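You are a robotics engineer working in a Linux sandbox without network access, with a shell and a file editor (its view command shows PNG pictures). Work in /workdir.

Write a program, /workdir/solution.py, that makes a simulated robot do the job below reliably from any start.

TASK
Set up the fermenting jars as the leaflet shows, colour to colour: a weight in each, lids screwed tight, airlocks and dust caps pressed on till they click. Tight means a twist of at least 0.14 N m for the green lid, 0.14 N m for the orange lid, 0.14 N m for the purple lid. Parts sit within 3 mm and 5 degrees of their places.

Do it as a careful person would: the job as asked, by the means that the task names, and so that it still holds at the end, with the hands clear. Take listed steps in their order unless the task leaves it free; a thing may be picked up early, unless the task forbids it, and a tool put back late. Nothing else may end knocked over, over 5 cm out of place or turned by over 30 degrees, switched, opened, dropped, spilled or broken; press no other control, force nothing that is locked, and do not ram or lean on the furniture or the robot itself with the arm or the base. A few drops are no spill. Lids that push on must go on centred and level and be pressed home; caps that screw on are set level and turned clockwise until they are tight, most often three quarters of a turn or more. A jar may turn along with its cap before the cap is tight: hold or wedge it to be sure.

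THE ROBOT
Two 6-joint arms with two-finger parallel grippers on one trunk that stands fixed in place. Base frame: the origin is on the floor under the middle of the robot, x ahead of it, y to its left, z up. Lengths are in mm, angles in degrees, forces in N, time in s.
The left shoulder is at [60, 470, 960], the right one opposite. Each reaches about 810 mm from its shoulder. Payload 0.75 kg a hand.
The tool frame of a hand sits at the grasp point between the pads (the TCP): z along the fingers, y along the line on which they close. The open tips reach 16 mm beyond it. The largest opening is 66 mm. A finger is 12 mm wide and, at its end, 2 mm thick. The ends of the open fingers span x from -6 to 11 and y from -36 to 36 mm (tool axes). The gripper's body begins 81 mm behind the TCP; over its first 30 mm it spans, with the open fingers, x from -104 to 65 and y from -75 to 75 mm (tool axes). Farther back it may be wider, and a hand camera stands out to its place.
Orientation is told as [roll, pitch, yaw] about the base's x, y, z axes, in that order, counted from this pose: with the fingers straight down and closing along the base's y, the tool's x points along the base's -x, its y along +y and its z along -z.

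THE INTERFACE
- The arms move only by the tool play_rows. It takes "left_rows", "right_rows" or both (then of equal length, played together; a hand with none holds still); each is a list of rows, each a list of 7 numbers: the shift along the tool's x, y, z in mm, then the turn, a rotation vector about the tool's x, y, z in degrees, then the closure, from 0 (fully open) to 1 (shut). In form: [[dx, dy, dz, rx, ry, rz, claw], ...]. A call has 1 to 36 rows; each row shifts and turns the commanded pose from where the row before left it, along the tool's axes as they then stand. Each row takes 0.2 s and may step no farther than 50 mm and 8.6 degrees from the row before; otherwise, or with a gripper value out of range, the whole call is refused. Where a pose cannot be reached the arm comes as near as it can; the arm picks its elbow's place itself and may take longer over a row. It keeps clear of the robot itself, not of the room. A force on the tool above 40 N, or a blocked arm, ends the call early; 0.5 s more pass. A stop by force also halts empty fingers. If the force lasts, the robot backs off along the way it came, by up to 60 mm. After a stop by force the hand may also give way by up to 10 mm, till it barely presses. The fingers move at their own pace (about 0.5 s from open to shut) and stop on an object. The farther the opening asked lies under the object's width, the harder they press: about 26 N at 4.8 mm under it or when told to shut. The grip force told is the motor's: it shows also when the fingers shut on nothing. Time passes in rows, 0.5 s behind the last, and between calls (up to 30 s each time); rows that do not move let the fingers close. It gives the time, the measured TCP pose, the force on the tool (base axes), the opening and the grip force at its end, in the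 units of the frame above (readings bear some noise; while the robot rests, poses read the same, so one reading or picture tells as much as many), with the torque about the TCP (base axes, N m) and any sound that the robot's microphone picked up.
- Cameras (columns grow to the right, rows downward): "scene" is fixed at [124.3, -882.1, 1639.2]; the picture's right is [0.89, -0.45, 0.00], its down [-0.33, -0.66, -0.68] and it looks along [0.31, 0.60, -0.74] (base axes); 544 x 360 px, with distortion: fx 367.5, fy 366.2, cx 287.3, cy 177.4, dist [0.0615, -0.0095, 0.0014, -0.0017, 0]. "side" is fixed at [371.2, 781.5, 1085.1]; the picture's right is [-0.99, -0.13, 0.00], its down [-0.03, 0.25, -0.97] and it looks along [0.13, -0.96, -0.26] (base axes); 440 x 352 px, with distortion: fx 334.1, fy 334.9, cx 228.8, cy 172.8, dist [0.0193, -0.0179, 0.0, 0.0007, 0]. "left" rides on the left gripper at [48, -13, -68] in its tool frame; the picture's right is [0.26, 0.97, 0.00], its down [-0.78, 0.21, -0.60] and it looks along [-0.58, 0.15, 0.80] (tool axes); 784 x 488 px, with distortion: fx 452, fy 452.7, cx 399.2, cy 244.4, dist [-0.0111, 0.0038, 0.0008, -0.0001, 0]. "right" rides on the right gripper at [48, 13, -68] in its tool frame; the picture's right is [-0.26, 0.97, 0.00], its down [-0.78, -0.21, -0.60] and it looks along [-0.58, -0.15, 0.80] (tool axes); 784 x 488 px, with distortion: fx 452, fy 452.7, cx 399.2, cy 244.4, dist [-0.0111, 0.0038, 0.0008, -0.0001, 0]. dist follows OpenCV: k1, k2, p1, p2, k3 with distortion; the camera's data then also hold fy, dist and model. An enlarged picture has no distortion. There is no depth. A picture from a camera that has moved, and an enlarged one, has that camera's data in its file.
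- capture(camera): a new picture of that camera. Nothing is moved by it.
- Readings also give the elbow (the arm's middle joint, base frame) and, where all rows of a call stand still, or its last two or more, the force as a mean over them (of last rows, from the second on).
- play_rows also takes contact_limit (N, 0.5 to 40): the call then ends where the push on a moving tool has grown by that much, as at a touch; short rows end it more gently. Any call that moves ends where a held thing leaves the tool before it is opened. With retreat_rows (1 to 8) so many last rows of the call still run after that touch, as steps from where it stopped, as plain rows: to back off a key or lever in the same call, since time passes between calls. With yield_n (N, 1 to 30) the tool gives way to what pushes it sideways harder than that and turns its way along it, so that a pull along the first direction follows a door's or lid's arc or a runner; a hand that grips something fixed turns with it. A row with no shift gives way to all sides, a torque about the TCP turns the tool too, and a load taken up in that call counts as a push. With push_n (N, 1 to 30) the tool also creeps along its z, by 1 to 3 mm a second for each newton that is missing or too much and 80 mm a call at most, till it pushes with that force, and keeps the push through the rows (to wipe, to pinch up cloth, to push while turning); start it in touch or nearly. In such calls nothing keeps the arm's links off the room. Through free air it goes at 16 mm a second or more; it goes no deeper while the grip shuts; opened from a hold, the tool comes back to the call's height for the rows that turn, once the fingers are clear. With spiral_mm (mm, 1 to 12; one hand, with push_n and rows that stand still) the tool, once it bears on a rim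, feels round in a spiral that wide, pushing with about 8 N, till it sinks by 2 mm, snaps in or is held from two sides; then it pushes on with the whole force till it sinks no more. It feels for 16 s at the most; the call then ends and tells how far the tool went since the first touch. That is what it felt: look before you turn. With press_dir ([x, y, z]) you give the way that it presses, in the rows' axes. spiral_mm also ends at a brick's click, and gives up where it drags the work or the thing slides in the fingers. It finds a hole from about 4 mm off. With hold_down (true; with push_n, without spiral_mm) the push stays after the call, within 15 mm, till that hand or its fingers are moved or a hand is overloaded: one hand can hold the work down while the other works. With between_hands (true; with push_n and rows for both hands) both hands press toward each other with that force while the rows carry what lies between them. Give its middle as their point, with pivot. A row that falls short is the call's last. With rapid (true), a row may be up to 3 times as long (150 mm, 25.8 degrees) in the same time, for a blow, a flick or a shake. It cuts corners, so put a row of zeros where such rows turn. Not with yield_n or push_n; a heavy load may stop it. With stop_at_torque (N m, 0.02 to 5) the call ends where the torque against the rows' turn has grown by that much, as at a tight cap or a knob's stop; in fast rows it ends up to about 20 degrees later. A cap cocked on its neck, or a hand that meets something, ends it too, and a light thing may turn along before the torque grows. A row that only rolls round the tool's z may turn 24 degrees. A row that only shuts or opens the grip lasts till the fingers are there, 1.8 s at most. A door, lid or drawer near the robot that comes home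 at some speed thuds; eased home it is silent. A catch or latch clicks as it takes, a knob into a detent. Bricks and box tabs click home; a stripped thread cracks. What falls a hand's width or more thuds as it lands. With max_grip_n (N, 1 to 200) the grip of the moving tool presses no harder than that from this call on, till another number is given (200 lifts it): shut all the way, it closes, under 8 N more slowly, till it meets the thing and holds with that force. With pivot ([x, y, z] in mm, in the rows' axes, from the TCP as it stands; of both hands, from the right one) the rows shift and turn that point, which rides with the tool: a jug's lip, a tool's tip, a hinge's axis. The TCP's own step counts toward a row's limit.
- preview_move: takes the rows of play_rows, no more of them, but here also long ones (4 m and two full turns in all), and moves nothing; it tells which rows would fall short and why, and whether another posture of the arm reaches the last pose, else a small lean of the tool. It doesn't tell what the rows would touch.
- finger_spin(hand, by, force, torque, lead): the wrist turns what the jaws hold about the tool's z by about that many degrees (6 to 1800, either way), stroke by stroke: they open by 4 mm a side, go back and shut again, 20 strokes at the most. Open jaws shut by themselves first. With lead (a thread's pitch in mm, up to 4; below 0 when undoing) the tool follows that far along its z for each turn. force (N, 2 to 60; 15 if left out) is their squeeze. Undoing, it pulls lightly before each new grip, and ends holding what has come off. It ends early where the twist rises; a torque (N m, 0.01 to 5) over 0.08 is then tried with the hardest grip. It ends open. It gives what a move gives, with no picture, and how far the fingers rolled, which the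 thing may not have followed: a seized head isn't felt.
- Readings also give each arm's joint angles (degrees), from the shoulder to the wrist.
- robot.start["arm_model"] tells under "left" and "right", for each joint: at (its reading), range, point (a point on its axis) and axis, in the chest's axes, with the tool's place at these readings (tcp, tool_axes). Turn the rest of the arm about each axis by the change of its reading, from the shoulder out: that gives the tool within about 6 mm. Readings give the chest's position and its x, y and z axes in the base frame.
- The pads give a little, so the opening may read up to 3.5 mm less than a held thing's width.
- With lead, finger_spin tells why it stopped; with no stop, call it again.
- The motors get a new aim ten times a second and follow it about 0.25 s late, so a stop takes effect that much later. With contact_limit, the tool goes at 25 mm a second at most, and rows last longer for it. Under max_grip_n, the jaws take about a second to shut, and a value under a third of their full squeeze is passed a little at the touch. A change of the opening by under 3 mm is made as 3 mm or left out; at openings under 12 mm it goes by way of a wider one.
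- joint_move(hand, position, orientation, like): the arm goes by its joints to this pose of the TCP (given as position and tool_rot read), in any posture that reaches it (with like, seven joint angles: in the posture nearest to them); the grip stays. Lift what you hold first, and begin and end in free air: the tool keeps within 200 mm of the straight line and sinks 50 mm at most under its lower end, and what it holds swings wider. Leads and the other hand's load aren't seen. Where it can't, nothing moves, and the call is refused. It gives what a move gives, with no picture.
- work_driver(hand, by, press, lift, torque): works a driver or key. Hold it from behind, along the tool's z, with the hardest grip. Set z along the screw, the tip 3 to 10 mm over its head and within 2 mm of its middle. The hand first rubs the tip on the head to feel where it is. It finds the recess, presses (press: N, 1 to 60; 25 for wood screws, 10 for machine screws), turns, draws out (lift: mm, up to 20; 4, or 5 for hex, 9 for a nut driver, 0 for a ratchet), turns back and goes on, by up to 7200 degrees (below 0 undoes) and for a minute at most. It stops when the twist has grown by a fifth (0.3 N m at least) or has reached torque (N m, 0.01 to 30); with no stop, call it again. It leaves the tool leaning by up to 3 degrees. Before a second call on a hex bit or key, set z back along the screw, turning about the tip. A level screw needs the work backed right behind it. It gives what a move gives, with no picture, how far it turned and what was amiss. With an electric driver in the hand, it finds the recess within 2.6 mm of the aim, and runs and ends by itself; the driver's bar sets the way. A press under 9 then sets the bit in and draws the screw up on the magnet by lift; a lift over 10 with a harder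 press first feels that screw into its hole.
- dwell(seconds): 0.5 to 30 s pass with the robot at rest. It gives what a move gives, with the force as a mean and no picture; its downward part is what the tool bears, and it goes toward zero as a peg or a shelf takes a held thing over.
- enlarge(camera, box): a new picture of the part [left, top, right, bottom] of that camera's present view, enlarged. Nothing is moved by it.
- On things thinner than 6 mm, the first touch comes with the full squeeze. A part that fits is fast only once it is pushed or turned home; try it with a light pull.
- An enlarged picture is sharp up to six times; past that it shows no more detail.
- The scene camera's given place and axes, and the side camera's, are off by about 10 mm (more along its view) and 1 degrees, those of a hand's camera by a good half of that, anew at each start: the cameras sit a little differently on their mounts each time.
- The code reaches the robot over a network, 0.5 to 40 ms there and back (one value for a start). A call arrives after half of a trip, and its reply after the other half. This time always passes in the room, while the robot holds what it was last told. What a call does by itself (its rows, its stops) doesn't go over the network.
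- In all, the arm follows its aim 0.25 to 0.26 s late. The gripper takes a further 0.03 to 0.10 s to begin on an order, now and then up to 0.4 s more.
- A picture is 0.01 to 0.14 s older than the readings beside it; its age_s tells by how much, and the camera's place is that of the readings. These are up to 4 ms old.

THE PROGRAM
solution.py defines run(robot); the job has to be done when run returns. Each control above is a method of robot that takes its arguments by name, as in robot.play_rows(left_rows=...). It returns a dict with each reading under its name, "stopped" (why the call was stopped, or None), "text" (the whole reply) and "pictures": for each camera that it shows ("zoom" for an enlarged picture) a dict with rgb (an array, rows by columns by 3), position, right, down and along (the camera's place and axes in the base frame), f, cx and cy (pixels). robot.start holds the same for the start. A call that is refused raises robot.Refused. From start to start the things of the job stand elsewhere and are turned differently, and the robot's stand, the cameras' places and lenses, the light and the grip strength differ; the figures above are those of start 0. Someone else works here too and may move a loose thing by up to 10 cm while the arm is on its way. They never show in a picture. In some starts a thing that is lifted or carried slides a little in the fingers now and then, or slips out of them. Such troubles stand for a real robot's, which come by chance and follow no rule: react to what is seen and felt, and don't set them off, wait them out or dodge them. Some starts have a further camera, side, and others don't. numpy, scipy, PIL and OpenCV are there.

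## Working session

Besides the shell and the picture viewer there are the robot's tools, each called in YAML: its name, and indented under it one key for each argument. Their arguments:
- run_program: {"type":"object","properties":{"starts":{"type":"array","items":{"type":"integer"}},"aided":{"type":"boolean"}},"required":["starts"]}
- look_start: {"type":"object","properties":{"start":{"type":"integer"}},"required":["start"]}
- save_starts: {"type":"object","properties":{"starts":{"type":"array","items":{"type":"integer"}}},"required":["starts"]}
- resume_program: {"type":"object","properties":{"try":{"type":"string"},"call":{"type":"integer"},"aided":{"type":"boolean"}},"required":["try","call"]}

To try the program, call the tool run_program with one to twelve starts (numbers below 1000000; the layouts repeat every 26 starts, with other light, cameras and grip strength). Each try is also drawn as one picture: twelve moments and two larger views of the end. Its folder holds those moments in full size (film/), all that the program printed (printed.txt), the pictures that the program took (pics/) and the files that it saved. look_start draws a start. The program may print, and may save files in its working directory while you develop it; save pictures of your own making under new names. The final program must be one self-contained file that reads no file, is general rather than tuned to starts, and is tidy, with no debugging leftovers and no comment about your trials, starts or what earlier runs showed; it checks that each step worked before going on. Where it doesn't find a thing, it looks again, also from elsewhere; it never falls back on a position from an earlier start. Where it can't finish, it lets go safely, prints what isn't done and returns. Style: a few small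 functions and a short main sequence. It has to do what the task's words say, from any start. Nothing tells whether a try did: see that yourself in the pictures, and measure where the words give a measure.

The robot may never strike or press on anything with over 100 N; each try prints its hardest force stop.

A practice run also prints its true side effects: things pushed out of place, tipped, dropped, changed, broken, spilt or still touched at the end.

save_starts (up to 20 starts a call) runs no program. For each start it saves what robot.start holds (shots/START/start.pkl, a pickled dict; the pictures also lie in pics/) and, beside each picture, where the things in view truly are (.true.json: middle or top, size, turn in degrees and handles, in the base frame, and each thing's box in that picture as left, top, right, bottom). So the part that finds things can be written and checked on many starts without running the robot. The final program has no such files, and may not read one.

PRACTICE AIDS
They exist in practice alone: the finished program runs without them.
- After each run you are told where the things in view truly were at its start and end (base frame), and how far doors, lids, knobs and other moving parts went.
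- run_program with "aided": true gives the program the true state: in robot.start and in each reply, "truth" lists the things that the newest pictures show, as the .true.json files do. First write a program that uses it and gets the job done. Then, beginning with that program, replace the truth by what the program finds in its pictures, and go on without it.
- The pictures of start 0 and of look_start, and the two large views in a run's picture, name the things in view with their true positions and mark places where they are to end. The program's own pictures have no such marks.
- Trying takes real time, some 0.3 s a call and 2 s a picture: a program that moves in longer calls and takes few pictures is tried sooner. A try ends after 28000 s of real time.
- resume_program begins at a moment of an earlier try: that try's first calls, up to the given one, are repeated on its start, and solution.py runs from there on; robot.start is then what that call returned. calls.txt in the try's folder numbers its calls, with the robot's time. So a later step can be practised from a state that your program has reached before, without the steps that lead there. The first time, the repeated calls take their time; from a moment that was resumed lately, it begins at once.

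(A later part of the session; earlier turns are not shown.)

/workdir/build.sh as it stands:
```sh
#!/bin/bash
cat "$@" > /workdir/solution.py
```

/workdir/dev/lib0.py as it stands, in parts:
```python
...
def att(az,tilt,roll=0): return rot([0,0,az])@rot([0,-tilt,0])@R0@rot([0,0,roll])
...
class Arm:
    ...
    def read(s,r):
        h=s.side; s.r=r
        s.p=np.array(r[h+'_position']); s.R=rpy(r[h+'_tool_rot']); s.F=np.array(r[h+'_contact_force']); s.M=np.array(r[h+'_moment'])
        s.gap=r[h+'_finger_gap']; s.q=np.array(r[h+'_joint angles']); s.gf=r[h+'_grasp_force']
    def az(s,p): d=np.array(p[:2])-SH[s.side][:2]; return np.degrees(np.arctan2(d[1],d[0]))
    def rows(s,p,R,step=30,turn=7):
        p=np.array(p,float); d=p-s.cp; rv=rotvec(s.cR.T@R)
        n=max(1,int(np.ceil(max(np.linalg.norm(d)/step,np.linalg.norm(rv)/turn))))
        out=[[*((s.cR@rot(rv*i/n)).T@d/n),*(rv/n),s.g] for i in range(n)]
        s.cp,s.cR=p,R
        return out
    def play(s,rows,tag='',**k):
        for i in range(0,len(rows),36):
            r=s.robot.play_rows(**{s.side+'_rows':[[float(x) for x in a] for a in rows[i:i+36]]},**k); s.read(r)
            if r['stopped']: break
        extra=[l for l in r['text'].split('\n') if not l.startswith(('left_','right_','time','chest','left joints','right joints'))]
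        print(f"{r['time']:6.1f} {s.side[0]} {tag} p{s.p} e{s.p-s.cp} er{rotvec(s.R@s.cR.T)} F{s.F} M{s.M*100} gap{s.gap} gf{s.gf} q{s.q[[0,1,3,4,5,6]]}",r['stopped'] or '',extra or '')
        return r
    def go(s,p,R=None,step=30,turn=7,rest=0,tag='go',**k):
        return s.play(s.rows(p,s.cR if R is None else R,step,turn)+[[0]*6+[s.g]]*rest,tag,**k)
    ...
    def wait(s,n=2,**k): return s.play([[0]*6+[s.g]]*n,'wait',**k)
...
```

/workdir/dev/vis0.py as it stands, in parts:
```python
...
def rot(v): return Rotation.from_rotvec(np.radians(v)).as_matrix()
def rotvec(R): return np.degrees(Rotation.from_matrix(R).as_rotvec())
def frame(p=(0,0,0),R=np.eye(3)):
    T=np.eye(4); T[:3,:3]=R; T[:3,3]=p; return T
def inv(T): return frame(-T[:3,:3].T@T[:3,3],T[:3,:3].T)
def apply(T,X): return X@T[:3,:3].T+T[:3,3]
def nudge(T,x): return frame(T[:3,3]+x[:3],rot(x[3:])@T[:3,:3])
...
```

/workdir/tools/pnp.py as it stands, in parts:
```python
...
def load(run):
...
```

```bash
cd /workdir; cat > tools/errmodel.py <<'E'
import sys,pickle; sys.path.insert(0,'/workdir/dev')
from vis0 import *
from scipy.optimize import least_squares
B=pickle.load(open('/workdir/tmp/ba.pkl','rb'))
def chain(side,q):
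    s=-1 if side=='left' else 1; T=frame([60,-470*s,960]); out=[]
    for off,ax,a in zip([(0,0,0),(0,0,0),(59.55,0,300),(0,0,200),(0,0,100),(0,0,104.7)],[(0,0,s),(0,1,0),(0,1,0),(0,0,s),(0,1,0),(0,0,s)],q):
        T=T@frame(off,rot(np.array(ax)*a)); out.append((T[:3,3].copy(),T[:3,:3]@np.array(ax)))
    return T@frame([0,0,95]),out
def torque(side,q):
    T,J=chain(side,q); P=[j[0] for j in J]
    coms=[(2,(P[1]+P[2])/2*.4+P[2]*.6,.8),(3,(P[2]+P[3])/2,.32),(4,(P[3]+P[4])/2,.41),(5,(P[4]+P[5])/2,.12),(6,apply(T,np.array([-10,0,-105.])),.55)]
    return np.array([sum(np.cross(c-p,[0,0,-9.81*m])@a for k,c,m in coms if k>i)/1000 for i,(p,a) in enumerate(J)])
def diff(A,Bm): return np.r_[A[:3,3]-Bm[:3,3],rotvec(A[:3,:3]@Bm[:3,:3].T)]
if __name__=='__main__':
  for run in range(4):
    for side in('right','left'):
        V=[b for b in B if b['run']==run and b['e']['side']==side]
        Q=[b['e']['q'][[0,1,3,4,5,6]] for b in V]; tau=[torque(side,q) for q in Q]
        Wt=[np.linalg.inv(np.linalg.cholesky(b['cov']*4+np.diag([.3,.3,.3,.08,.08,.08])**2)) for b in V]
        if run==0: print('fk check',np.abs([diff(chain(side,q)[0],frame(b['e']['p'],b['e']['R'])) for q,b in zip(Q,V)]).max(0), 'tau',np.mean(tau,0),np.std(tau,0))
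        for name,sig in dict(offs=[3]*6+[1e-4]*6+[1e-4]*6+[1e-4]*6+[.3,.3,.3,.2,.2,.2],sag=[3]*6+[1e-4,.5,.5,2,2,1e-4]+[1e-4]*6+[1e-4]*6+[.3,.3,.3,.2,.2,.2],
             tool=[3]*6+[1e-4]*6+[1e-4]*6+[5,5,5,3,3,3]+[.3,.3,.3,.2,.2,.2],all=[3]*6+[1e-4,.5,.5,2,2,1e-4]+[5,5,5,2,2,2]+[5,5,5,3,3,3]+[.3,.3,.3,.2,.2,.2]).items():
            sig=np.array(sig)
            def err(x):
                o=[]
                for b,q,t in zip(V,Q,tau):
                    T0=chain(side,q)[0]; T=chain(side,q+x[:6]+x[6:12]*t)[0]; S=frame([60,470 if side=='left' else -470,960])
                    T=S@nudge(np.eye(4),x[12:18])@inv(S)@T@inv(T0)@frame(b['e']['p'],b['e']['R'])@nudge(np.eye(4),x[18:24]+x[24:30])@b['M']; o.append(diff(b['T'],T))
                return np.array(o)
            r=least_squares(lambda y:np.r_[np.concatenate([w@e for w,e in zip(Wt,err(y*sig))]),y],np.zeros(30),loss='soft_l1',max_nfev=12); x=r.x*sig; e=err(x)
            print(run,side[0],name.ljust(4),len(V),'cost',int(r.cost),'med',np.median(np.abs(e),0),'|',*[x[i:i+6] for i in range(0,24,6) if sig[i+1]>1e-3])
E
time python3 tools/errmodel.py
```

```text
fk check [0.5  0.62 0.68 0.09 0.08 0.12] tau [ 0.    6.46  3.03 -0.    0.1   0.  ] [0.   1.6  0.27 0.02 0.13 0.  ]
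0 r offs 16 cost 18 med [0.32 0.12 0.22 0.04 0.03 0.02] | [-0.42 -0.49  0.81  1.29 -1.05 -4.3 ]
0 r sag  16 cost 12 med [0.23 0.17 0.1  0.03 0.04 0.03] | [-0.41 -0.59  0.59  1.3  -1.03 -4.29] [-0.    0.01  0.1   1.84 -0.14  0.  ]
0 r tool 16 cost 15 med [0.25 0.08 0.23 0.04 0.03 0.02] | [-0.41 -0.49  0.79  1.29 -1.03 -2.36] [ 1.03 -0.09  0.31 -0.18  0.1  -1.93]
0 r all  16 cost 5 med [0.09 0.15 0.15 0.02 0.02 0.02] | [-0.27 -0.06  0.44  1.3  -1.01 -2.18] [-0.   -0.    0.01  0.44 -0.2   0.  ] [-1.3  -1.11 -0.03  0.07 -0.15 -0.12] [ 0.73 -0.03 -0.19 -0.18  0.13 -2.1 ]
fk check [0.49 0.32 0.47 0.1  0.14 0.1 ] tau [ 0.    6.78  3.11  0.01  0.08 -0.  ] [0.   0.97 0.2  0.01 0.1  0.  ]
0 l offs 12 cost 33 med [0.18 0.56 0.46 0.11 0.06 0.03] | [-1.47  0.11 -0.34  3.17  1.35 -1.87]
0 l sag  12 cost 72 med [0.78 0.48 0.75 0.14 0.11 0.11] | [-1.57  0.12 -0.15  3.49  1.45 -2.14] [ 0.    0.01 -0.02  0.03  0.05 -0.  ]
0 l tool 12 cost 30 med [0.19 0.51 0.46 0.12 0.06 0.03] | [-1.45  0.21 -0.44  3.13  1.31 -0.87] [ 1.    0.34 -0.34  0.39  0.23  0.97]
0 l all  12 cost 21 med [0.26 0.38 0.24 0.07 0.08 0.05] | [-0.87  0.03  0.01  2.79  1.02 -0.76] [ 0.   -0.01 -0.01  0.   -0.07 -0.  ] [ 0.83  0.31  0.17 -0.35  0.3   0.39] [0.5  0.38 0.17 0.25 0.42 0.75]
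1 r offs 15 cost 60 med [0.93 0.45 0.45 0.11 0.07 0.04] | [ 2.24  0.67 -0.78 -5.97  0.54  2.89]
1 r sag  15 cost 57 med [0.81 0.42 0.4  0.06 0.11 0.03] | [ 2.24  0.98 -0.42 -5.91  0.72  2.86] [ 0.   -0.03 -0.17  0.43 -0.1   0.  ]
1 r tool 15 cost 58 med [1.06 0.34 0.43 0.12 0.1  0.03] | [ 2.23  0.62 -0.78 -5.99  0.53  1.61] [ 0.26  0.48  0.49 -0.06  0.27  1.28]
1 r all  15 cost 20 med [0.33 0.37 0.31 0.1  0.04 0.04] | [ 1.29 -0.24 -0.31 -5.87  0.65  1.12] [ 0.    0.01 -0.   -0.22 -0.12  0.  ] [ 0.54  4.51 -3.28 -0.31  0.12  0.56] [ 0.87  0.11 -0.9  -0.12  0.18  1.37]
1 l offs 14 cost 71 med [0.42 1.06 0.48 0.17 0.18 0.03] | [ 0.21 -0.53  1.18  0.79 -2.32  2.05]
1 l sag  14 cost 68 med [0.43 0.94 0.41 0.17 0.19 0.03] | [ 0.2  -0.45  0.22  0.79 -2.49  2.04] [ 0.   -0.03  0.35 -0.21 -0.04  0.  ]
1 l tool 14 cost 63 med [0.45 1.22 0.71 0.14 0.14 0.05] | [ 0.11 -0.6   1.04  0.79 -2.25  1.24] [ 2.03 -0.61  1.58 -0.07 -0.15 -0.7 ]
1 l all  14 cost 11 med [0.14 0.24 0.17 0.04 0.06 0.02] | [-0.25  0.8   0.08  1.   -2.56  0.98] [-0.   -0.03  0.02 -0.25 -0.04  0.  ] [-7.4   0.51  0.33 -0.01 -0.55  0.11] [ 0.96  0.02  0.07  0.13  0.21 -0.47]
2 r offs 16 cost 71 med [0.44 0.97 0.64 0.1  0.05 0.03] | [-0.35  0.63 -0.77 -0.13  1.66 -0.39]
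2 r sag  16 cost 57 med [0.43 1.07 0.34 0.08 0.09 0.03] | [-0.38  1.1  -0.74 -0.11  1.89 -0.43] [-0.   -0.05 -0.09  0.67  0.21  0.  ]
2 r tool 16 cost 67 med [0.34 0.92 0.66 0.1  0.06 0.03] | [-0.32  0.73 -0.8  -0.14  1.61  0.32] [ 0.18 -0.66 -0.91 -0.24  0.45 -0.69]
2 r all  16 cost 14 med [0.2  0.24 0.2  0.03 0.04 0.02] | [ 0.01  0.32 -0.04 -0.09  1.72  0.27] [ 0.   -0.   -0.   -0.04 -0.17  0.  ] [ 5.43 -0.44 -1.22  0.1  -0.18  0.  ] [ 0.63 -0.06 -0.59 -0.15  0.25 -0.32]
2 l offs 14 cost 132 med [0.47 1.46 0.42 0.22 0.13 0.06] | [ 1.62 -0.62  1.29 -2.59 -2.57  1.1 ]
2 l sag  14 cost 121 med [0.54 1.07 0.4  0.21 0.11 0.07] | [ 1.57 -0.65  0.36 -2.58 -2.37  1.03] [-0.    0.01  0.23 -0.62 -0.26  0.  ]
2 l tool 14 cost 119 med [0.4  1.11 0.54 0.17 0.12 0.06] | [ 1.46 -0.48  0.79 -2.57 -2.19  0.73] [ 1.73 -1.08  1.32  0.03 -0.17 -0.17]
2 l all  14 cost 97 med [0.46 0.76 0.22 0.17 0.07 0.06] | [ 0.92 -0.37  0.4  -2.51 -2.06  0.38] [ 0.    0.04  0.03  0.02 -0.09 -0.  ] [-2.44  0.04 -0.76 -0.04 -0.19 -0.41] [ 0.7  -0.48  0.45  0.12 -0.21 -0.38]
3 r offs 18 cost 32 med [0.22 0.39 0.41 0.07 0.04 0.04] | [ 0.72  0.62 -0.82 -2.19  1.05 -1.38]
3 r sag  18 cost 23 med [0.23 0.41 0.24 0.05 0.07 0.04] | [ 0.72  0.92 -0.77 -2.18  1.11 -1.39] [ 0.   -0.03 -0.05  0.32 -0.   -0.  ]
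3 r tool 18 cost 29 med [0.22 0.37 0.43 0.07 0.05 0.04] | [ 0.71  0.62 -0.84 -2.2   1.04 -0.63] [ 0.39  0.23  0.13 -0.17  0.39 -0.75]
3 r all  18 cost 11 med [0.2  0.26 0.23 0.06 0.03 0.03] | [ 0.48  0.02 -0.55 -2.23  1.03 -0.54] [ 0.   -0.01  0.02 -0.7  -0.05 -0.  ] [ 1.79  1.43 -0.42 -0.16  0.38  0.21] [ 0.9   0.19  0.08 -0.11  0.32 -0.86]
3 l offs 12 cost 13 med [0.12 0.21 0.14 0.06 0.05 0.03] | [ 0.01  0.35 -0.48 -0.17  0.81  3.1 ]
3 l sag  12 cost 11 med [0.16 0.23 0.13 0.05 0.04 0.02] | [-0.    0.63 -0.52 -0.15  0.85  3.08] [-0.   -0.04  0.02  0.95 -0.15 -0.  ]
3 l tool 12 cost 10 med [0.15 0.25 0.15 0.05 0.05 0.03] | [ 0.    0.38 -0.59 -0.18  0.81  1.52] [ 0.97  0.07  0.48  0.16  0.19 -1.58]
3 l all  12 cost 7 med [0.17 0.19 0.15 0.05 0.04 0.04] | [ 0.    0.19 -0.42 -0.15  0.95  1.54] [ 0.   -0.   -0.04  0.11 -0.    0.  ] [ 0.45 -0.38 -1.61  0.08 -0.01 -0.  ] [ 0.97  0.1  -0.03  0.19  0.16 -1.55]
real	2m22.077s
user	2m21.028s
sys	0m0.175s
```

```bash
cd /workdir
cat > tools/fric.py <<'E'
import sys,pickle; sys.path.insert(0,'/workdir/tools')
from errmodel import *
def ik(side,T,q):
    q=np.array(q,float)
    for _ in range(8):
        Tq,J=chain(side,q); A=np.array([np.r_[np.cross(a,Tq[:3,3]-p)*np.pi/180,a] for p,a in J]).T
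        q=q+np.linalg.lstsq(A,diff(T,Tq),rcond=1e-4)[0]
    return q
if __name__=='__main__':
  for st in(1,4,7,18):
    L=pickle.load(open(f'/workdir/runs/006_start{st}/log.pkl','rb'))
    for side in('right','left'):
        V=[e for e in L if e['side']==side and e['tag']=='cal']; rows=[]
        for a,b in zip(V,V[1:]):
            q=b['q'][[0,1,3,4,5,6]]
            if abs(q[4])<15: continue
            Tb=frame(b['cp'],b['cR']); qc=ik(side,Tb,q); qm=ik(side,frame(b['p'],b['R']),q)
            Tp=frame(b['cp']+.15*(a['cp']-b['cp']),b['cR']@rot(.15*rotvec(b['cR'].T@a['cR']))); d=qc-ik(side,Tp,qc)
            rows.append((qc-qm,d,torque(side,q)))
            if st==1 and side=='right': print(qc-qm,d,torque(side,q)[1:3])
        e=np.array([r[0] for r in rows]); d=np.array([r[1] for r in rows]); o=[]
        for j in range(6):
            k=np.abs(d[:,j])>.4
            if k.sum()<4 or len(set(np.sign(d[k,j])))<2: o.append('-'); continue
            A=np.c_[np.ones(k.sum()),np.sign(d[k,j])]; x=np.linalg.lstsq(A,e[k,j],rcond=None)[0]; o.append(f'{x[0]:.2f}+-{x[1]:.2f}({np.std(e[k,j]-A@x):.2f})')
        print(st,side[0],*o)
E
python3 tools/fric.py
```

```text
[ 0.26  0.48 -0.54 -0.46  0.46 -0.2 ] [ 2.93  2.17 -2.99 -0.    0.82 -0.61] [4.94 2.92]
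[ 0.43  0.44 -0.26 -0.34 -0.06  0.43] [ 0.16  2.14 -2.51 -0.    0.37  5.97] [6.32 2.93]
[ 0.26  0.39 -0.18 -0.47 -0.02 -0.37] [ -0.   0.   0.   0.   0. -12.] [6.32 2.94]
[ 0.33  0.71 -0.63 -0.11  0.33  0.34] [ 1.18  1.93 -4.23  0.    2.3   5.84] [7.45 3.23]
[ 0.38 -0.89  0.7  -0.21 -0.51  0.37] [ 0.7  -0.47  1.82 -0.1  -3.6   0.05] [7.16 3.19]
[-0.18  0.6  -0.65 -0.16  0.22  0.5 ] [-1.99  1.42 -2.53  0.14  3.39  2.83] [7.53 3.18]
[-0.24  0.51 -0.58 -0.39  0.25 -0.57] [-0.3   0.69 -1.81  0.    1.13 -5.99] [7.92 3.28]
[-0.14  0.37 -0.35 -0.51 -0.23  0.26] [-1.02  0.47 -0.26 -0.   -0.21  3.01] [8.06 3.26]
[-0.1   0.33 -0.29 -0.65  0.05  0.54] [ 0.  0.  0. -0.  0.  9.] [8.04 3.24]
[-0.04  0.12  0.16 -0.69 -0.23 -0.2 ] [  0.  -0.   0.  -0.   0. -18.] [8.06 3.24]
[ 0.54 -1.22  0.4  -0.92 -0.48  0.71] [ 0.83 -0.08  0.16 -1.79 -2.96 10.32] [8.18 3.42]
[ 0.05 -0.98  0.31 -1.43  0.26  1.08] [-0.19 -2.42  4.47  0.04 -3.55 -0.06] [6.38 3.17]
[-0.12 -0.46  0.35 -3.08  0.4   2.53] [-0.49 -0.69  0.62 -0.03  2.32 -0.04] [4.02 2.72]
[ 0.06  0.16 -0.81 -1.42  0.63  1.06] [-1.68  5.27 -8.93 -0.66  8.13  0.92] [6.91 3.07]
[-0.1   0.45 -0.92 -1.36 -0.04  0.78] [-0.5   1.2  -2.52  0.04 -0.17  0.04] [7.69 3.32]
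[ 0.58 -0.94 -0.63 -0.53  0.36  0.61] [ 2.69 -0.19 -1.65  0.61  6.32  0.27] [7.08 3.13]
[ 0.45  0.36 -0.62 -0.71  0.06  0.35] [ 0.08  2.36 -4.3  -0.01 -1.06 -0.01] [8.11 3.3 ]
[ 0.61 -0.37  0.06 -1.56  0.3   1.54] [  2.01  -1.59   9.87  -0.54 -10.53   1.21] [3.86 2.26]
1 r 0.18+-0.27(0.11) -0.11+-0.56(0.19) -0.14+-0.49(0.19) -0.91+-0.39(0.24) 0.15+-0.23(0.25) 0.17+-0.50(0.34)
1 l 0.13+-0.12(0.13) -0.76+-0.65(0.48) 0.70+-0.38(0.72) - -0.50+-0.19(0.35) -0.04+-0.48(0.28)
4 r 0.14+-0.15(0.10) -0.28+-0.45(0.32) 0.01+-0.34(0.36) -0.78+-0.41(0.16) -0.10+-0.23(0.24) 0.22+-0.53(0.36)
4 l 0.10+-0.19(0.10) -0.27+-0.58(0.23) 0.04+-0.36(0.19) - -0.03+-0.15(0.15) -0.12+-0.38(0.26)
7 r 0.11+-0.21(0.14) -0.37+-0.43(0.60) 0.24+--0.04(0.95) -0.42+-0.26(0.20) -0.28+-0.12(0.62) 0.22+-0.29(0.32)
7 l 0.17+-0.18(0.16) -0.23+-0.72(0.34) -0.17+-0.71(0.40) - 0.06+-0.29(0.25) -0.07+-0.24(0.24)
18 r 0.03+-0.24(0.15) -0.35+-0.50(0.41) 0.20+-0.36(0.54) -0.92+-0.34(0.25) -0.33+-0.28(0.37) 0.33+-0.35(0.31)
18 l 0.12+-0.10(0.09) -0.45+-0.57(0.19) 0.15+-0.31(0.21) - -0.20+-0.00(0.22) -0.18+-0.30(0.32)
```

```bash
cd /workdir; python3 - <<'E'
s=open('dev/lib0.py').read()
s=s.replace('''        print(f"{r['time']:6.1f}''','''        MOVES.append(dict(tag=tag,side=s.side,p=s.p,R=s.R,q=s.q,cp=s.cp,cR=s.cR,F=s.F,M=s.M,r={k:v for k,v in r.items() if k!='pictures'})); pickle.dump(MOVES,open('moves.pkl','wb'))
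        say(f"{r['time']:6.1f}''').replace("LOG=[]","LOG=[]; MOVES=[]\ndef say(*a): print(*a,file=open('log.txt','a'))")
open('dev/lib0.py','w').write(s)
E
cat > dev/e4.py <<'E'
def run(robot):
    L,R=Arm(robot,'left'),Arm(robot,'right')
    say(robot.preview_move(right_rows=[[0,0,0,0,0,0,0]])['text'])
    say(robot.preview_move(right_rows=[[-600,0,0,0,0,0,0]])['text'])
    L.go([250,400,1020],att(-20,0))
    p=np.array([560,-200,900.]); A=att(R.az(p),0); R.go(p,A,rest=2)
    u=rot([0,0,R.az(p)])
    for ax in (2,0,1):
        for d in [2]*6+[-2]*12+[2]*6:
            R.go(R.cp+u[:,ax]*d,rest=2,tag=f'ax{ax}')
    for ax in (2,0,1):
        for d in [.3]*4+[-.3]*8+[.3]*4:
            R.go(R.cp,R.cR@rot(np.eye(3)[ax]*d),rest=2,tag=f'rx{ax}')
    r=robot.joint_move(hand='right',position=[500,-300,950],orientation=[0,0,10]); say(r['text']); R.read(r); R.cp=np.array([500,-300,950.]); R.cR=att(10,0)
    R.wait()
    for p in ([560,-200,900],[400,-400,900],[400,-100,800],[600,-400,850],[560,-200,900]):
        R.go(p,att(R.az(p),0),rest=2)
E
./build.sh dev/lib0.py dev/e4.py
```

```text
(no output)
```

run_program:
  starts: [7]

```text
start 7: the program ran to its end; ended at 154 s after 131 calls; force stops 0; side effects: none; picture: runs/007_start7/film.png
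truly, at the start (base frame, mm): jar holder middle [570.0, -121.0, 755.0], turned -96.0 degrees; cabbage jar middle [583.0, 239.0, 795.0], turned -97.0 degrees; pickle weight middle [445.0, -23.0, 753.0], turned -122.0 degrees; carrot jar middle [603.0, 157.0, 795.0], turned -87.0 degrees; pickle weight middle [421.0, -137.0, 753.0], turned -104.0 degrees; beetroot jar middle [563.0, 78.0, 795.0], turned -90.0 degrees; pickle weight middle [446.0, -244.0, 753.0], turned -61.0 degrees; green lid middle [401.0, -453.0, 754.0], turned -83.0 degrees; green airlock middle [773.0, -323.0, 782.0], turned -73.0 degrees; green dust cap middle [403.0, 201.0, 749.0], turned -79.0 degrees; orange lid middle [630.0, -355.0, 754.0], turned -94.0 degrees; orange airlock middle [792.0, -385.0, 782.0], turned -73.0 degrees; orange dust cap middle [379.0, -14.0, 749.0], turned -94.0 degrees; purple lid middle [405.0, -352.0, 754.0], turned -67.0 degrees; purple airlock middle [754.0, -261.0, 782.0], turned -73.0 degrees; purple dust cap middle [432.0, 110.0, 749.0], turned -71.0 degrees
truly, at the end (base frame, mm): jar holder middle [570.0, -121.0, 755.0], turned -96.0 degrees; cabbage jar middle [583.0, 239.0, 795.0], turned -97.0 degrees; pickle weight middle [445.0, -23.0, 753.0], turned -122.0 degrees; carrot jar middle [603.0, 157.0, 795.0], turned -87.0 degrees; pickle weight middle [421.0, -137.0, 753.0], turned -104.0 degrees; beetroot jar middle [563.0, 78.0, 795.0], turned -90.0 degrees; pickle weight middle [446.0, -244.0, 753.0], turned -61.0 degrees; green lid middle [401.0, -453.0, 754.0], turned -83.0 degrees; green airlock middle [773.0, -323.0, 782.0], turned -73.0 degrees; green dust cap middle [403.0, 201.0, 749.0], turned -79.0 degrees; orange lid middle [630.0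, -355.0, 754.0], turned -94.0 degrees; orange airlock middle [792.0, -385.0, 782.0], turned -73.0 degrees; orange dust cap middle [379.0, -14.0, 749.0], turned -94.0 degrees; purple lid middle [405.0, -352.0, 754.0], turned -67.0 degrees; purple airlock middle [754.0, -261.0, 782.0], turned -73.0 degrees; purple dust cap middle [432.0, 110.0, 749.0], turned -71.0 degrees
```

```bash
cd /workdir; grep -v '^left\|^chest' runs/007_start7/log.txt | sed 's/ gap.*//; s/ p\[[^]]*\]//' | awk 'NR<6 || NR>122 || NR%2==0' | cut -c1-400
```

```text
every row is in reach
right hand would fall short: row 1 (row 1: the arm is stretched; short by 429.0 mm and 0.0 degrees; no clear posture reaches the last pose from here)
   2.4 l go e[ 1.1 -2.6  2.5] er[-0.6 -0.7  0.1] F[ 3.8 -1.8  2.1] M[ 2. -9.  7.]
   4.9 r go e[-1.   1.2  3.6] er[-0.2  0.4 -0.3] F[-13.7  -7.8  -1.2] M[ 0. -6. -7.]
   6.0 r ax2 e[-1.2  1.2  2.1] er[-0.1  0.5 -0.3] F[-13.8  -6.5  -1.6] M[ -1. -10.  -6.]
   7.1 r ax2 e[-1.4  0.9  1.1] er[-0.2  0.6 -0.3] F[-12.3  -6.7  -1.5] M[ 0. -7. -5.]
   9.3 r ax2 e[-1.6  0.6 -1. ] er[-0.2  0.7 -0.3] F[-11.4  -4.9  -2.6] M[ -1. -10.  -7.]
  11.7 r ax2 e[ 0.   1.4 -0.1] er[-0.1  0.4 -0.3] F[-10.2  -4.7  -0.6] M[-4. -2. -7.]
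  13.8 r ax2 e[0.8 1.7 3.4] er[-0.   0.2 -0.3] F[-6.1 -3.2  0.9] M[-9.  4. -5.]
  16.1 r ax2 e[2.  2.3 3.8] er[ 0.1  0.  -0.3] F[-3.4 -1.1  1.3] M[-8.  0. -8.]
  18.3 r ax2 e[ 0.5  1.4 -3.5] er[-0.2  0.6 -0.3] F[8.7 5.2 2.9] M[-7.  7. -4.]
  20.5 r ax2 e[ 1.   1.5 -2.3] er[-0.1  0.4 -0.3] F[5.  3.  1.5] M[-9.  4. -4.]
  22.7 r ax2 e[ 0.6  1.2 -4.4] er[-0.2  0.6 -0.3] F[7.8 5.9 1.9] M[-11.   3.  -6.]
  24.9 r ax2 e[ 1.   1.6 -2.7] er[-0.1  0.5 -0.3] F[5.  2.2 1.1] M[-7.  5. -4.]
  27.1 r ax2 e[-0.2  1.  -6.5] er[-0.3  0.8 -0.3] F[-1.  -0.3 -1.6] M[ 4. -7. -2.]
  29.4 r ax2 e[-0.8  0.4 -6.6] er[-0.4  0.9 -0.3] F[-2.2 -1.7 -2. ] M[-2. -6. -1.]
  31.6 r ax2 e[-1.2  0.1 -7.9] er[-0.4  1.  -0.3] F[-1.3 -0.1 -2.1] M[  2. -10.  -3.]
  33.8 r ax0 e[-0.3  0.6  0.9] er[-0.1  0.4 -0.3] F[-14.3  -7.4  -1.5] M[ 4. -9. -2.]
  36.0 r ax0 e[-0.6  0.5  1. ] er[-0.1  0.4 -0.3] F[-13.9  -7.3  -1.1] M[  2. -10.  -3.]
  38.2 r ax0 e[-0.3  0.5  0. ] er[-0.1  0.5 -0.3] F[-15.5  -6.9  -1. ] M[ 1. -6. -1.]
  40.4 r ax0 e[  0.4   0.9 -13.1] er[-0.7  1.5 -0.3] F[16.3  9.1 -0.2] M[-6.  6. -2.]
  42.6 r ax0 e[  0.5   1.  -12.8] er[-0.6  1.4 -0.3] F[16.6  9.4 -0.2] M[-4.  4. -5.]
  44.9 r ax0 e[  0.4   0.9 -12.7] er[-0.6  1.3 -0.3] F[15.3  8.7  0.2] M[-11.   8.  -3.]
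  47.1 r ax0 e[  0.    0.9 -12.1] er[-0.6  1.3 -0.3] F[15.7  8.5 -0.6] M[-7.  1. -3.]
  49.3 r ax0 e[  0.4   1.  -12.4] er[-0.6  1.3 -0.3] F[14.5  8.6 -0.6] M[-5.  8. -6.]
  51.5 r ax0 e[ -0.    0.9 -12.3] er[-0.6  1.3 -0.3] F[14.2  8.6  0.4] M[-7.  8. -3.]
  53.7 r ax0 e[-1.2  0.2 -3.5] er[-0.3  0.8 -0.3] F[-10.4  -4.4  -2.1] M[ 0. -9. -1.]
  55.9 r ax0 e[-0.5  0.6  0. ] er[-0.1  0.4 -0.3] F[-13.1  -8.2  -2.3] M[ 6. -8. -5.]
  58.1 r ax0 e[-0.5  0.6  1.1] er[-0.1  0.4 -0.3] F[-13.   -7.8  -0.9] M[ 5. -9.  1.]
  60.3 r ax1 e[ 1.4 -1.4  1.4] er[-0.1  0.4 -0.2] F[-11.8  -6.8  -0.9] M[ 2. -5.  0.]
  62.6 r ax1 e[ 2.7 -0.8  1.3] er[ 0.   0.1 -0.2] F[3.6 1.7 1.2] M[-3.  9.  6.]
  64.8 r ax1 e[ 1.7 -2.2 -1.5] er[-0.1  0.5 -0.2] F[-5.5 -3.1 -0.6] M[ 2. -6.  6.]
  67.0 r ax1 e[ 0.3  1.7 -1.5] er[-0.1  0.3 -0.2] F[4.6 1.7 1.9] M[-3.  7. -2.]
  69.2 r ax1 e[-0.9  2.5 -3.5] er[-0.2  0.6 -0.2] F[7.5 4.7 1.5] M[-7.  5. -7.]
  71.4 r ax1 e[-2.1  3.5 -3.7] er[-0.2  0.7 -0.2] F[-4.9 -4.1 -1.3] M[ 3. -5. -7.]
  73.6 r ax1 e[-1.5  3.2 -1.4] er[-0.2  0.6 -0.2] F[-7.5 -3.1 -0.7] M[  2.  -7. -12.]
  75.8 r ax1 e[-1.2  3.1 -1.5] er[-0.1  0.5 -0.1] F[-8.  -3.2  0. ] M[-5.  3. -5.]
  78.1 r ax1 e[-0.9  3.4  0.8] er[-0.1  0.4 -0.1] F[-12.7  -5.2  -2.1] M[ 1. -5. -7.]
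  80.3 r ax1 e[ 0.8 -0.1 -1.8] er[-0.1  0.5 -0.1] F[1.4 0.5 0.9] M[-1.  3.  1.]
  82.5 r ax1 e[ 1.3 -1.7 -3.5] er[-0.1  0.6 -0.1] F[3.5 2.1 0.6] M[ 1. -8.  7.]
  84.7 r ax1 e[ 1.3 -2.1 -3.5] er[-0.2  0.7 -0.2] F[-4.4 -2.8 -0.3] M[ 4. -7.  9.]
  87.0 r rx2 e[ 0.2 -0.7 -0.9] er[-0.2  0.8  0. ] F[-11.3  -6.5  -2.7] M[ -4. -11.   7.]
  89.2 r rx2 e[ 1.6  0.  -0.9] er[-0.   0.3  0. ] F[5.3 3.  1.4] M[-5. 11.  5.]
  91.4 r rx2 e[ 1.7  0.4 -1.4] er[ 0.1  0.3 -0.4] F[6.5 4.  2.1] M[-10.   3.  -7.]
  93.6 r rx2 e[ 0.7 -0.9 -3.2] er[-0.2  0.7 -0.7] F[-10.4  -5.2  -1.8] M[ 6. -2. -8.]
  95.8 r rx2 e[1.2 0.2 0.6] er[-0.1  0.6 -0.4] F[-14.6  -6.9  -2.1] M[ -3.  -8. -10.]
  98.1 r rx2 e[ 1.4  0.6 -5.1] er[ 0.   0.6 -0.5] F[5.7 2.3 1.5] M[ 0.  4. -7.]
 100.3 r rx2 e[ 0.5 -0.1 -5.6] er[-0.2  0.8  0.2] F[-4.5 -1.8 -1.4] M[  1. -10.   3.]
 102.5 r rx2 e[ 0.7  0.1 -7.1] er[-0.2  0.7  0.4] F[ 1.6  1.  -0.9] M[ 8. -5.  6.]
 104.7 r rx0 e[ 0.6 -0.6 -4.7] er[0.1 1.  0. ] F[-8.5 -5.1 -1.6] M[ 9. -4.  7.]
 106.9 r rx0 e[ 1.7 -0.9 -4.8] er[ 0.2  0.8 -0.1] F[-1.1 -1.1 -0.4] M[ 9. -2.  6.]
 109.2 r rx0 e[ 1.6  0.7 -5.6] er[-0.   0.4 -0.1] F[9.2 6.  2.2] M[-8.  3. -1.]
 111.4 r rx0 e[ 0.7  1.7 -5.6] er[-0.2  0.4 -0.1] F[5.2 3.  1.5] M[-9.  1.  1.]
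 113.6 r rx0 e[-2.1  1.8 -7.8] er[-0.3  1.2 -0.1] F[-3.7 -1.  -1.4] M[-4. -7. -8.]
 115.8 r rx0 e[-1.8  2.6 -4.4] er[-0.5  0.9  0. ] F[-3.1 -0.4 -0.8] M[-9.  6. -8.]
 118.0 r rx0 e[-1.2  2.  -6.8] er[-0.   1.1 -0.1] F[-1.2 -1.6 -0.3] M[ 7.  2. -8.]
 120.3 r rx0 e[-0.7 -0.2 -4. ] er[-0.1  1.1 -0.1] F[-9.7 -4.8 -2.8] M[ 9. -4. -3.]
 122.5 r rx1 e[ 0.  -0.5 -3.1] er[ 0.1  0.4 -0.1] F[-10.8  -6.2  -2.1] M[ 8. -4.  1.]
 124.7 r rx1 e[ 0.4 -0.2  0.7] er[ 0.2  0.2 -0.1] F[-13.8  -7.1  -1.8] M[ 9. -6.  3.]
 127.0 r rx1 e[0.6 0.  0.7] er[-0.2  0.7 -0.1] F[-11.7  -6.9  -2. ] M[ 6. -4.  0.]
 129.2 r rx1 e[ 1.6  0.1 -7.5] er[-0.4  1.  -0.1] F[12.1  7.6  1. ] M[-3.  6.  2.]
 131.4 r rx1 e[ -0.5  -1.  -12. ] er[-0.7  1.7 -0.1] F[-0.2 -0.3 -3.4] M[ -1. -10.   2.]
 133.6 r rx1 e[  0.2  -0.5 -11.4] er[-0.5  1.4 -0.1] F[ 8.7  5.8 -1. ] M[3. 5. 9.]
 135.9 r rx1 e[ -1.2  -0.9 -10.9] er[-0.4  1.2 -0.1] F[-1.4 -1.4 -3. ] M[ 3. -4.  3.]
 137.0 r rx1 e[-0.6 -0.9 -5.6] er[-0.3  0.9 -0.1] F[-7.7 -4.3 -2.6] M[ 6. -6. -1.]
 138.1 r rx1 e[0.  0.  0.6] er[-0.1  0.5 -0.1] F[-13.   -7.7  -2.4] M[ 1. -8.  2.]
time: 139.5
right_position: [498.8, -299.9, 934.2]
right_tool_rot: [-0.3, 2.0, 10.4]
right_contact_force: [9.8, 2.7, -0.5]
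right_moment: [-0.06, -0.01, 0.11]
right_finger_gap: 66.1
right_grasp_force: 0.1
right_joint angles: [21.2, 26.2, 0.0, 77.1, 0.1, 78.8, 10.7]
right_elbow: [232.9, -403.1, 1203.1]
 140.4 r wait e[ -1.5   0.  -16. ] er[-0.6  1.9  0.4] F[10.1  3.8  0.1] M[-11.   2.   9.]
 142.3 r go e[ -3.9  -3.3 -11.3] er[-0.6  1.4 -0.6] F[-14.   -7.4  -1.2] M[ -1. -11.  -8.]
 145.1 r go e[ -0.2  -0.5 -10.7] er[-0.3  1.5  0.1] F[ 6.9  2.8 -1.3] M[ 3. 10.  4.]
 148.2 r go e[-3.5 -6.7 -7.5] er[-0.8  0.9 -0.2] F[-7.  -7.1  2. ] M[  3. -11.  -4.]
 151.7 r go e[ -6.7  -0.3 -10.6] er[-0.3  1.4  0.2] F[-9.9 -2.7  0.8] M[ 1. -3.  5.]
 154.0 r go e[ -4.   -0.4 -11.3] er[-0.7  1.3  0. ] F[-13.   -6.4  -1.7] M[  0. -12.  -5.]
```

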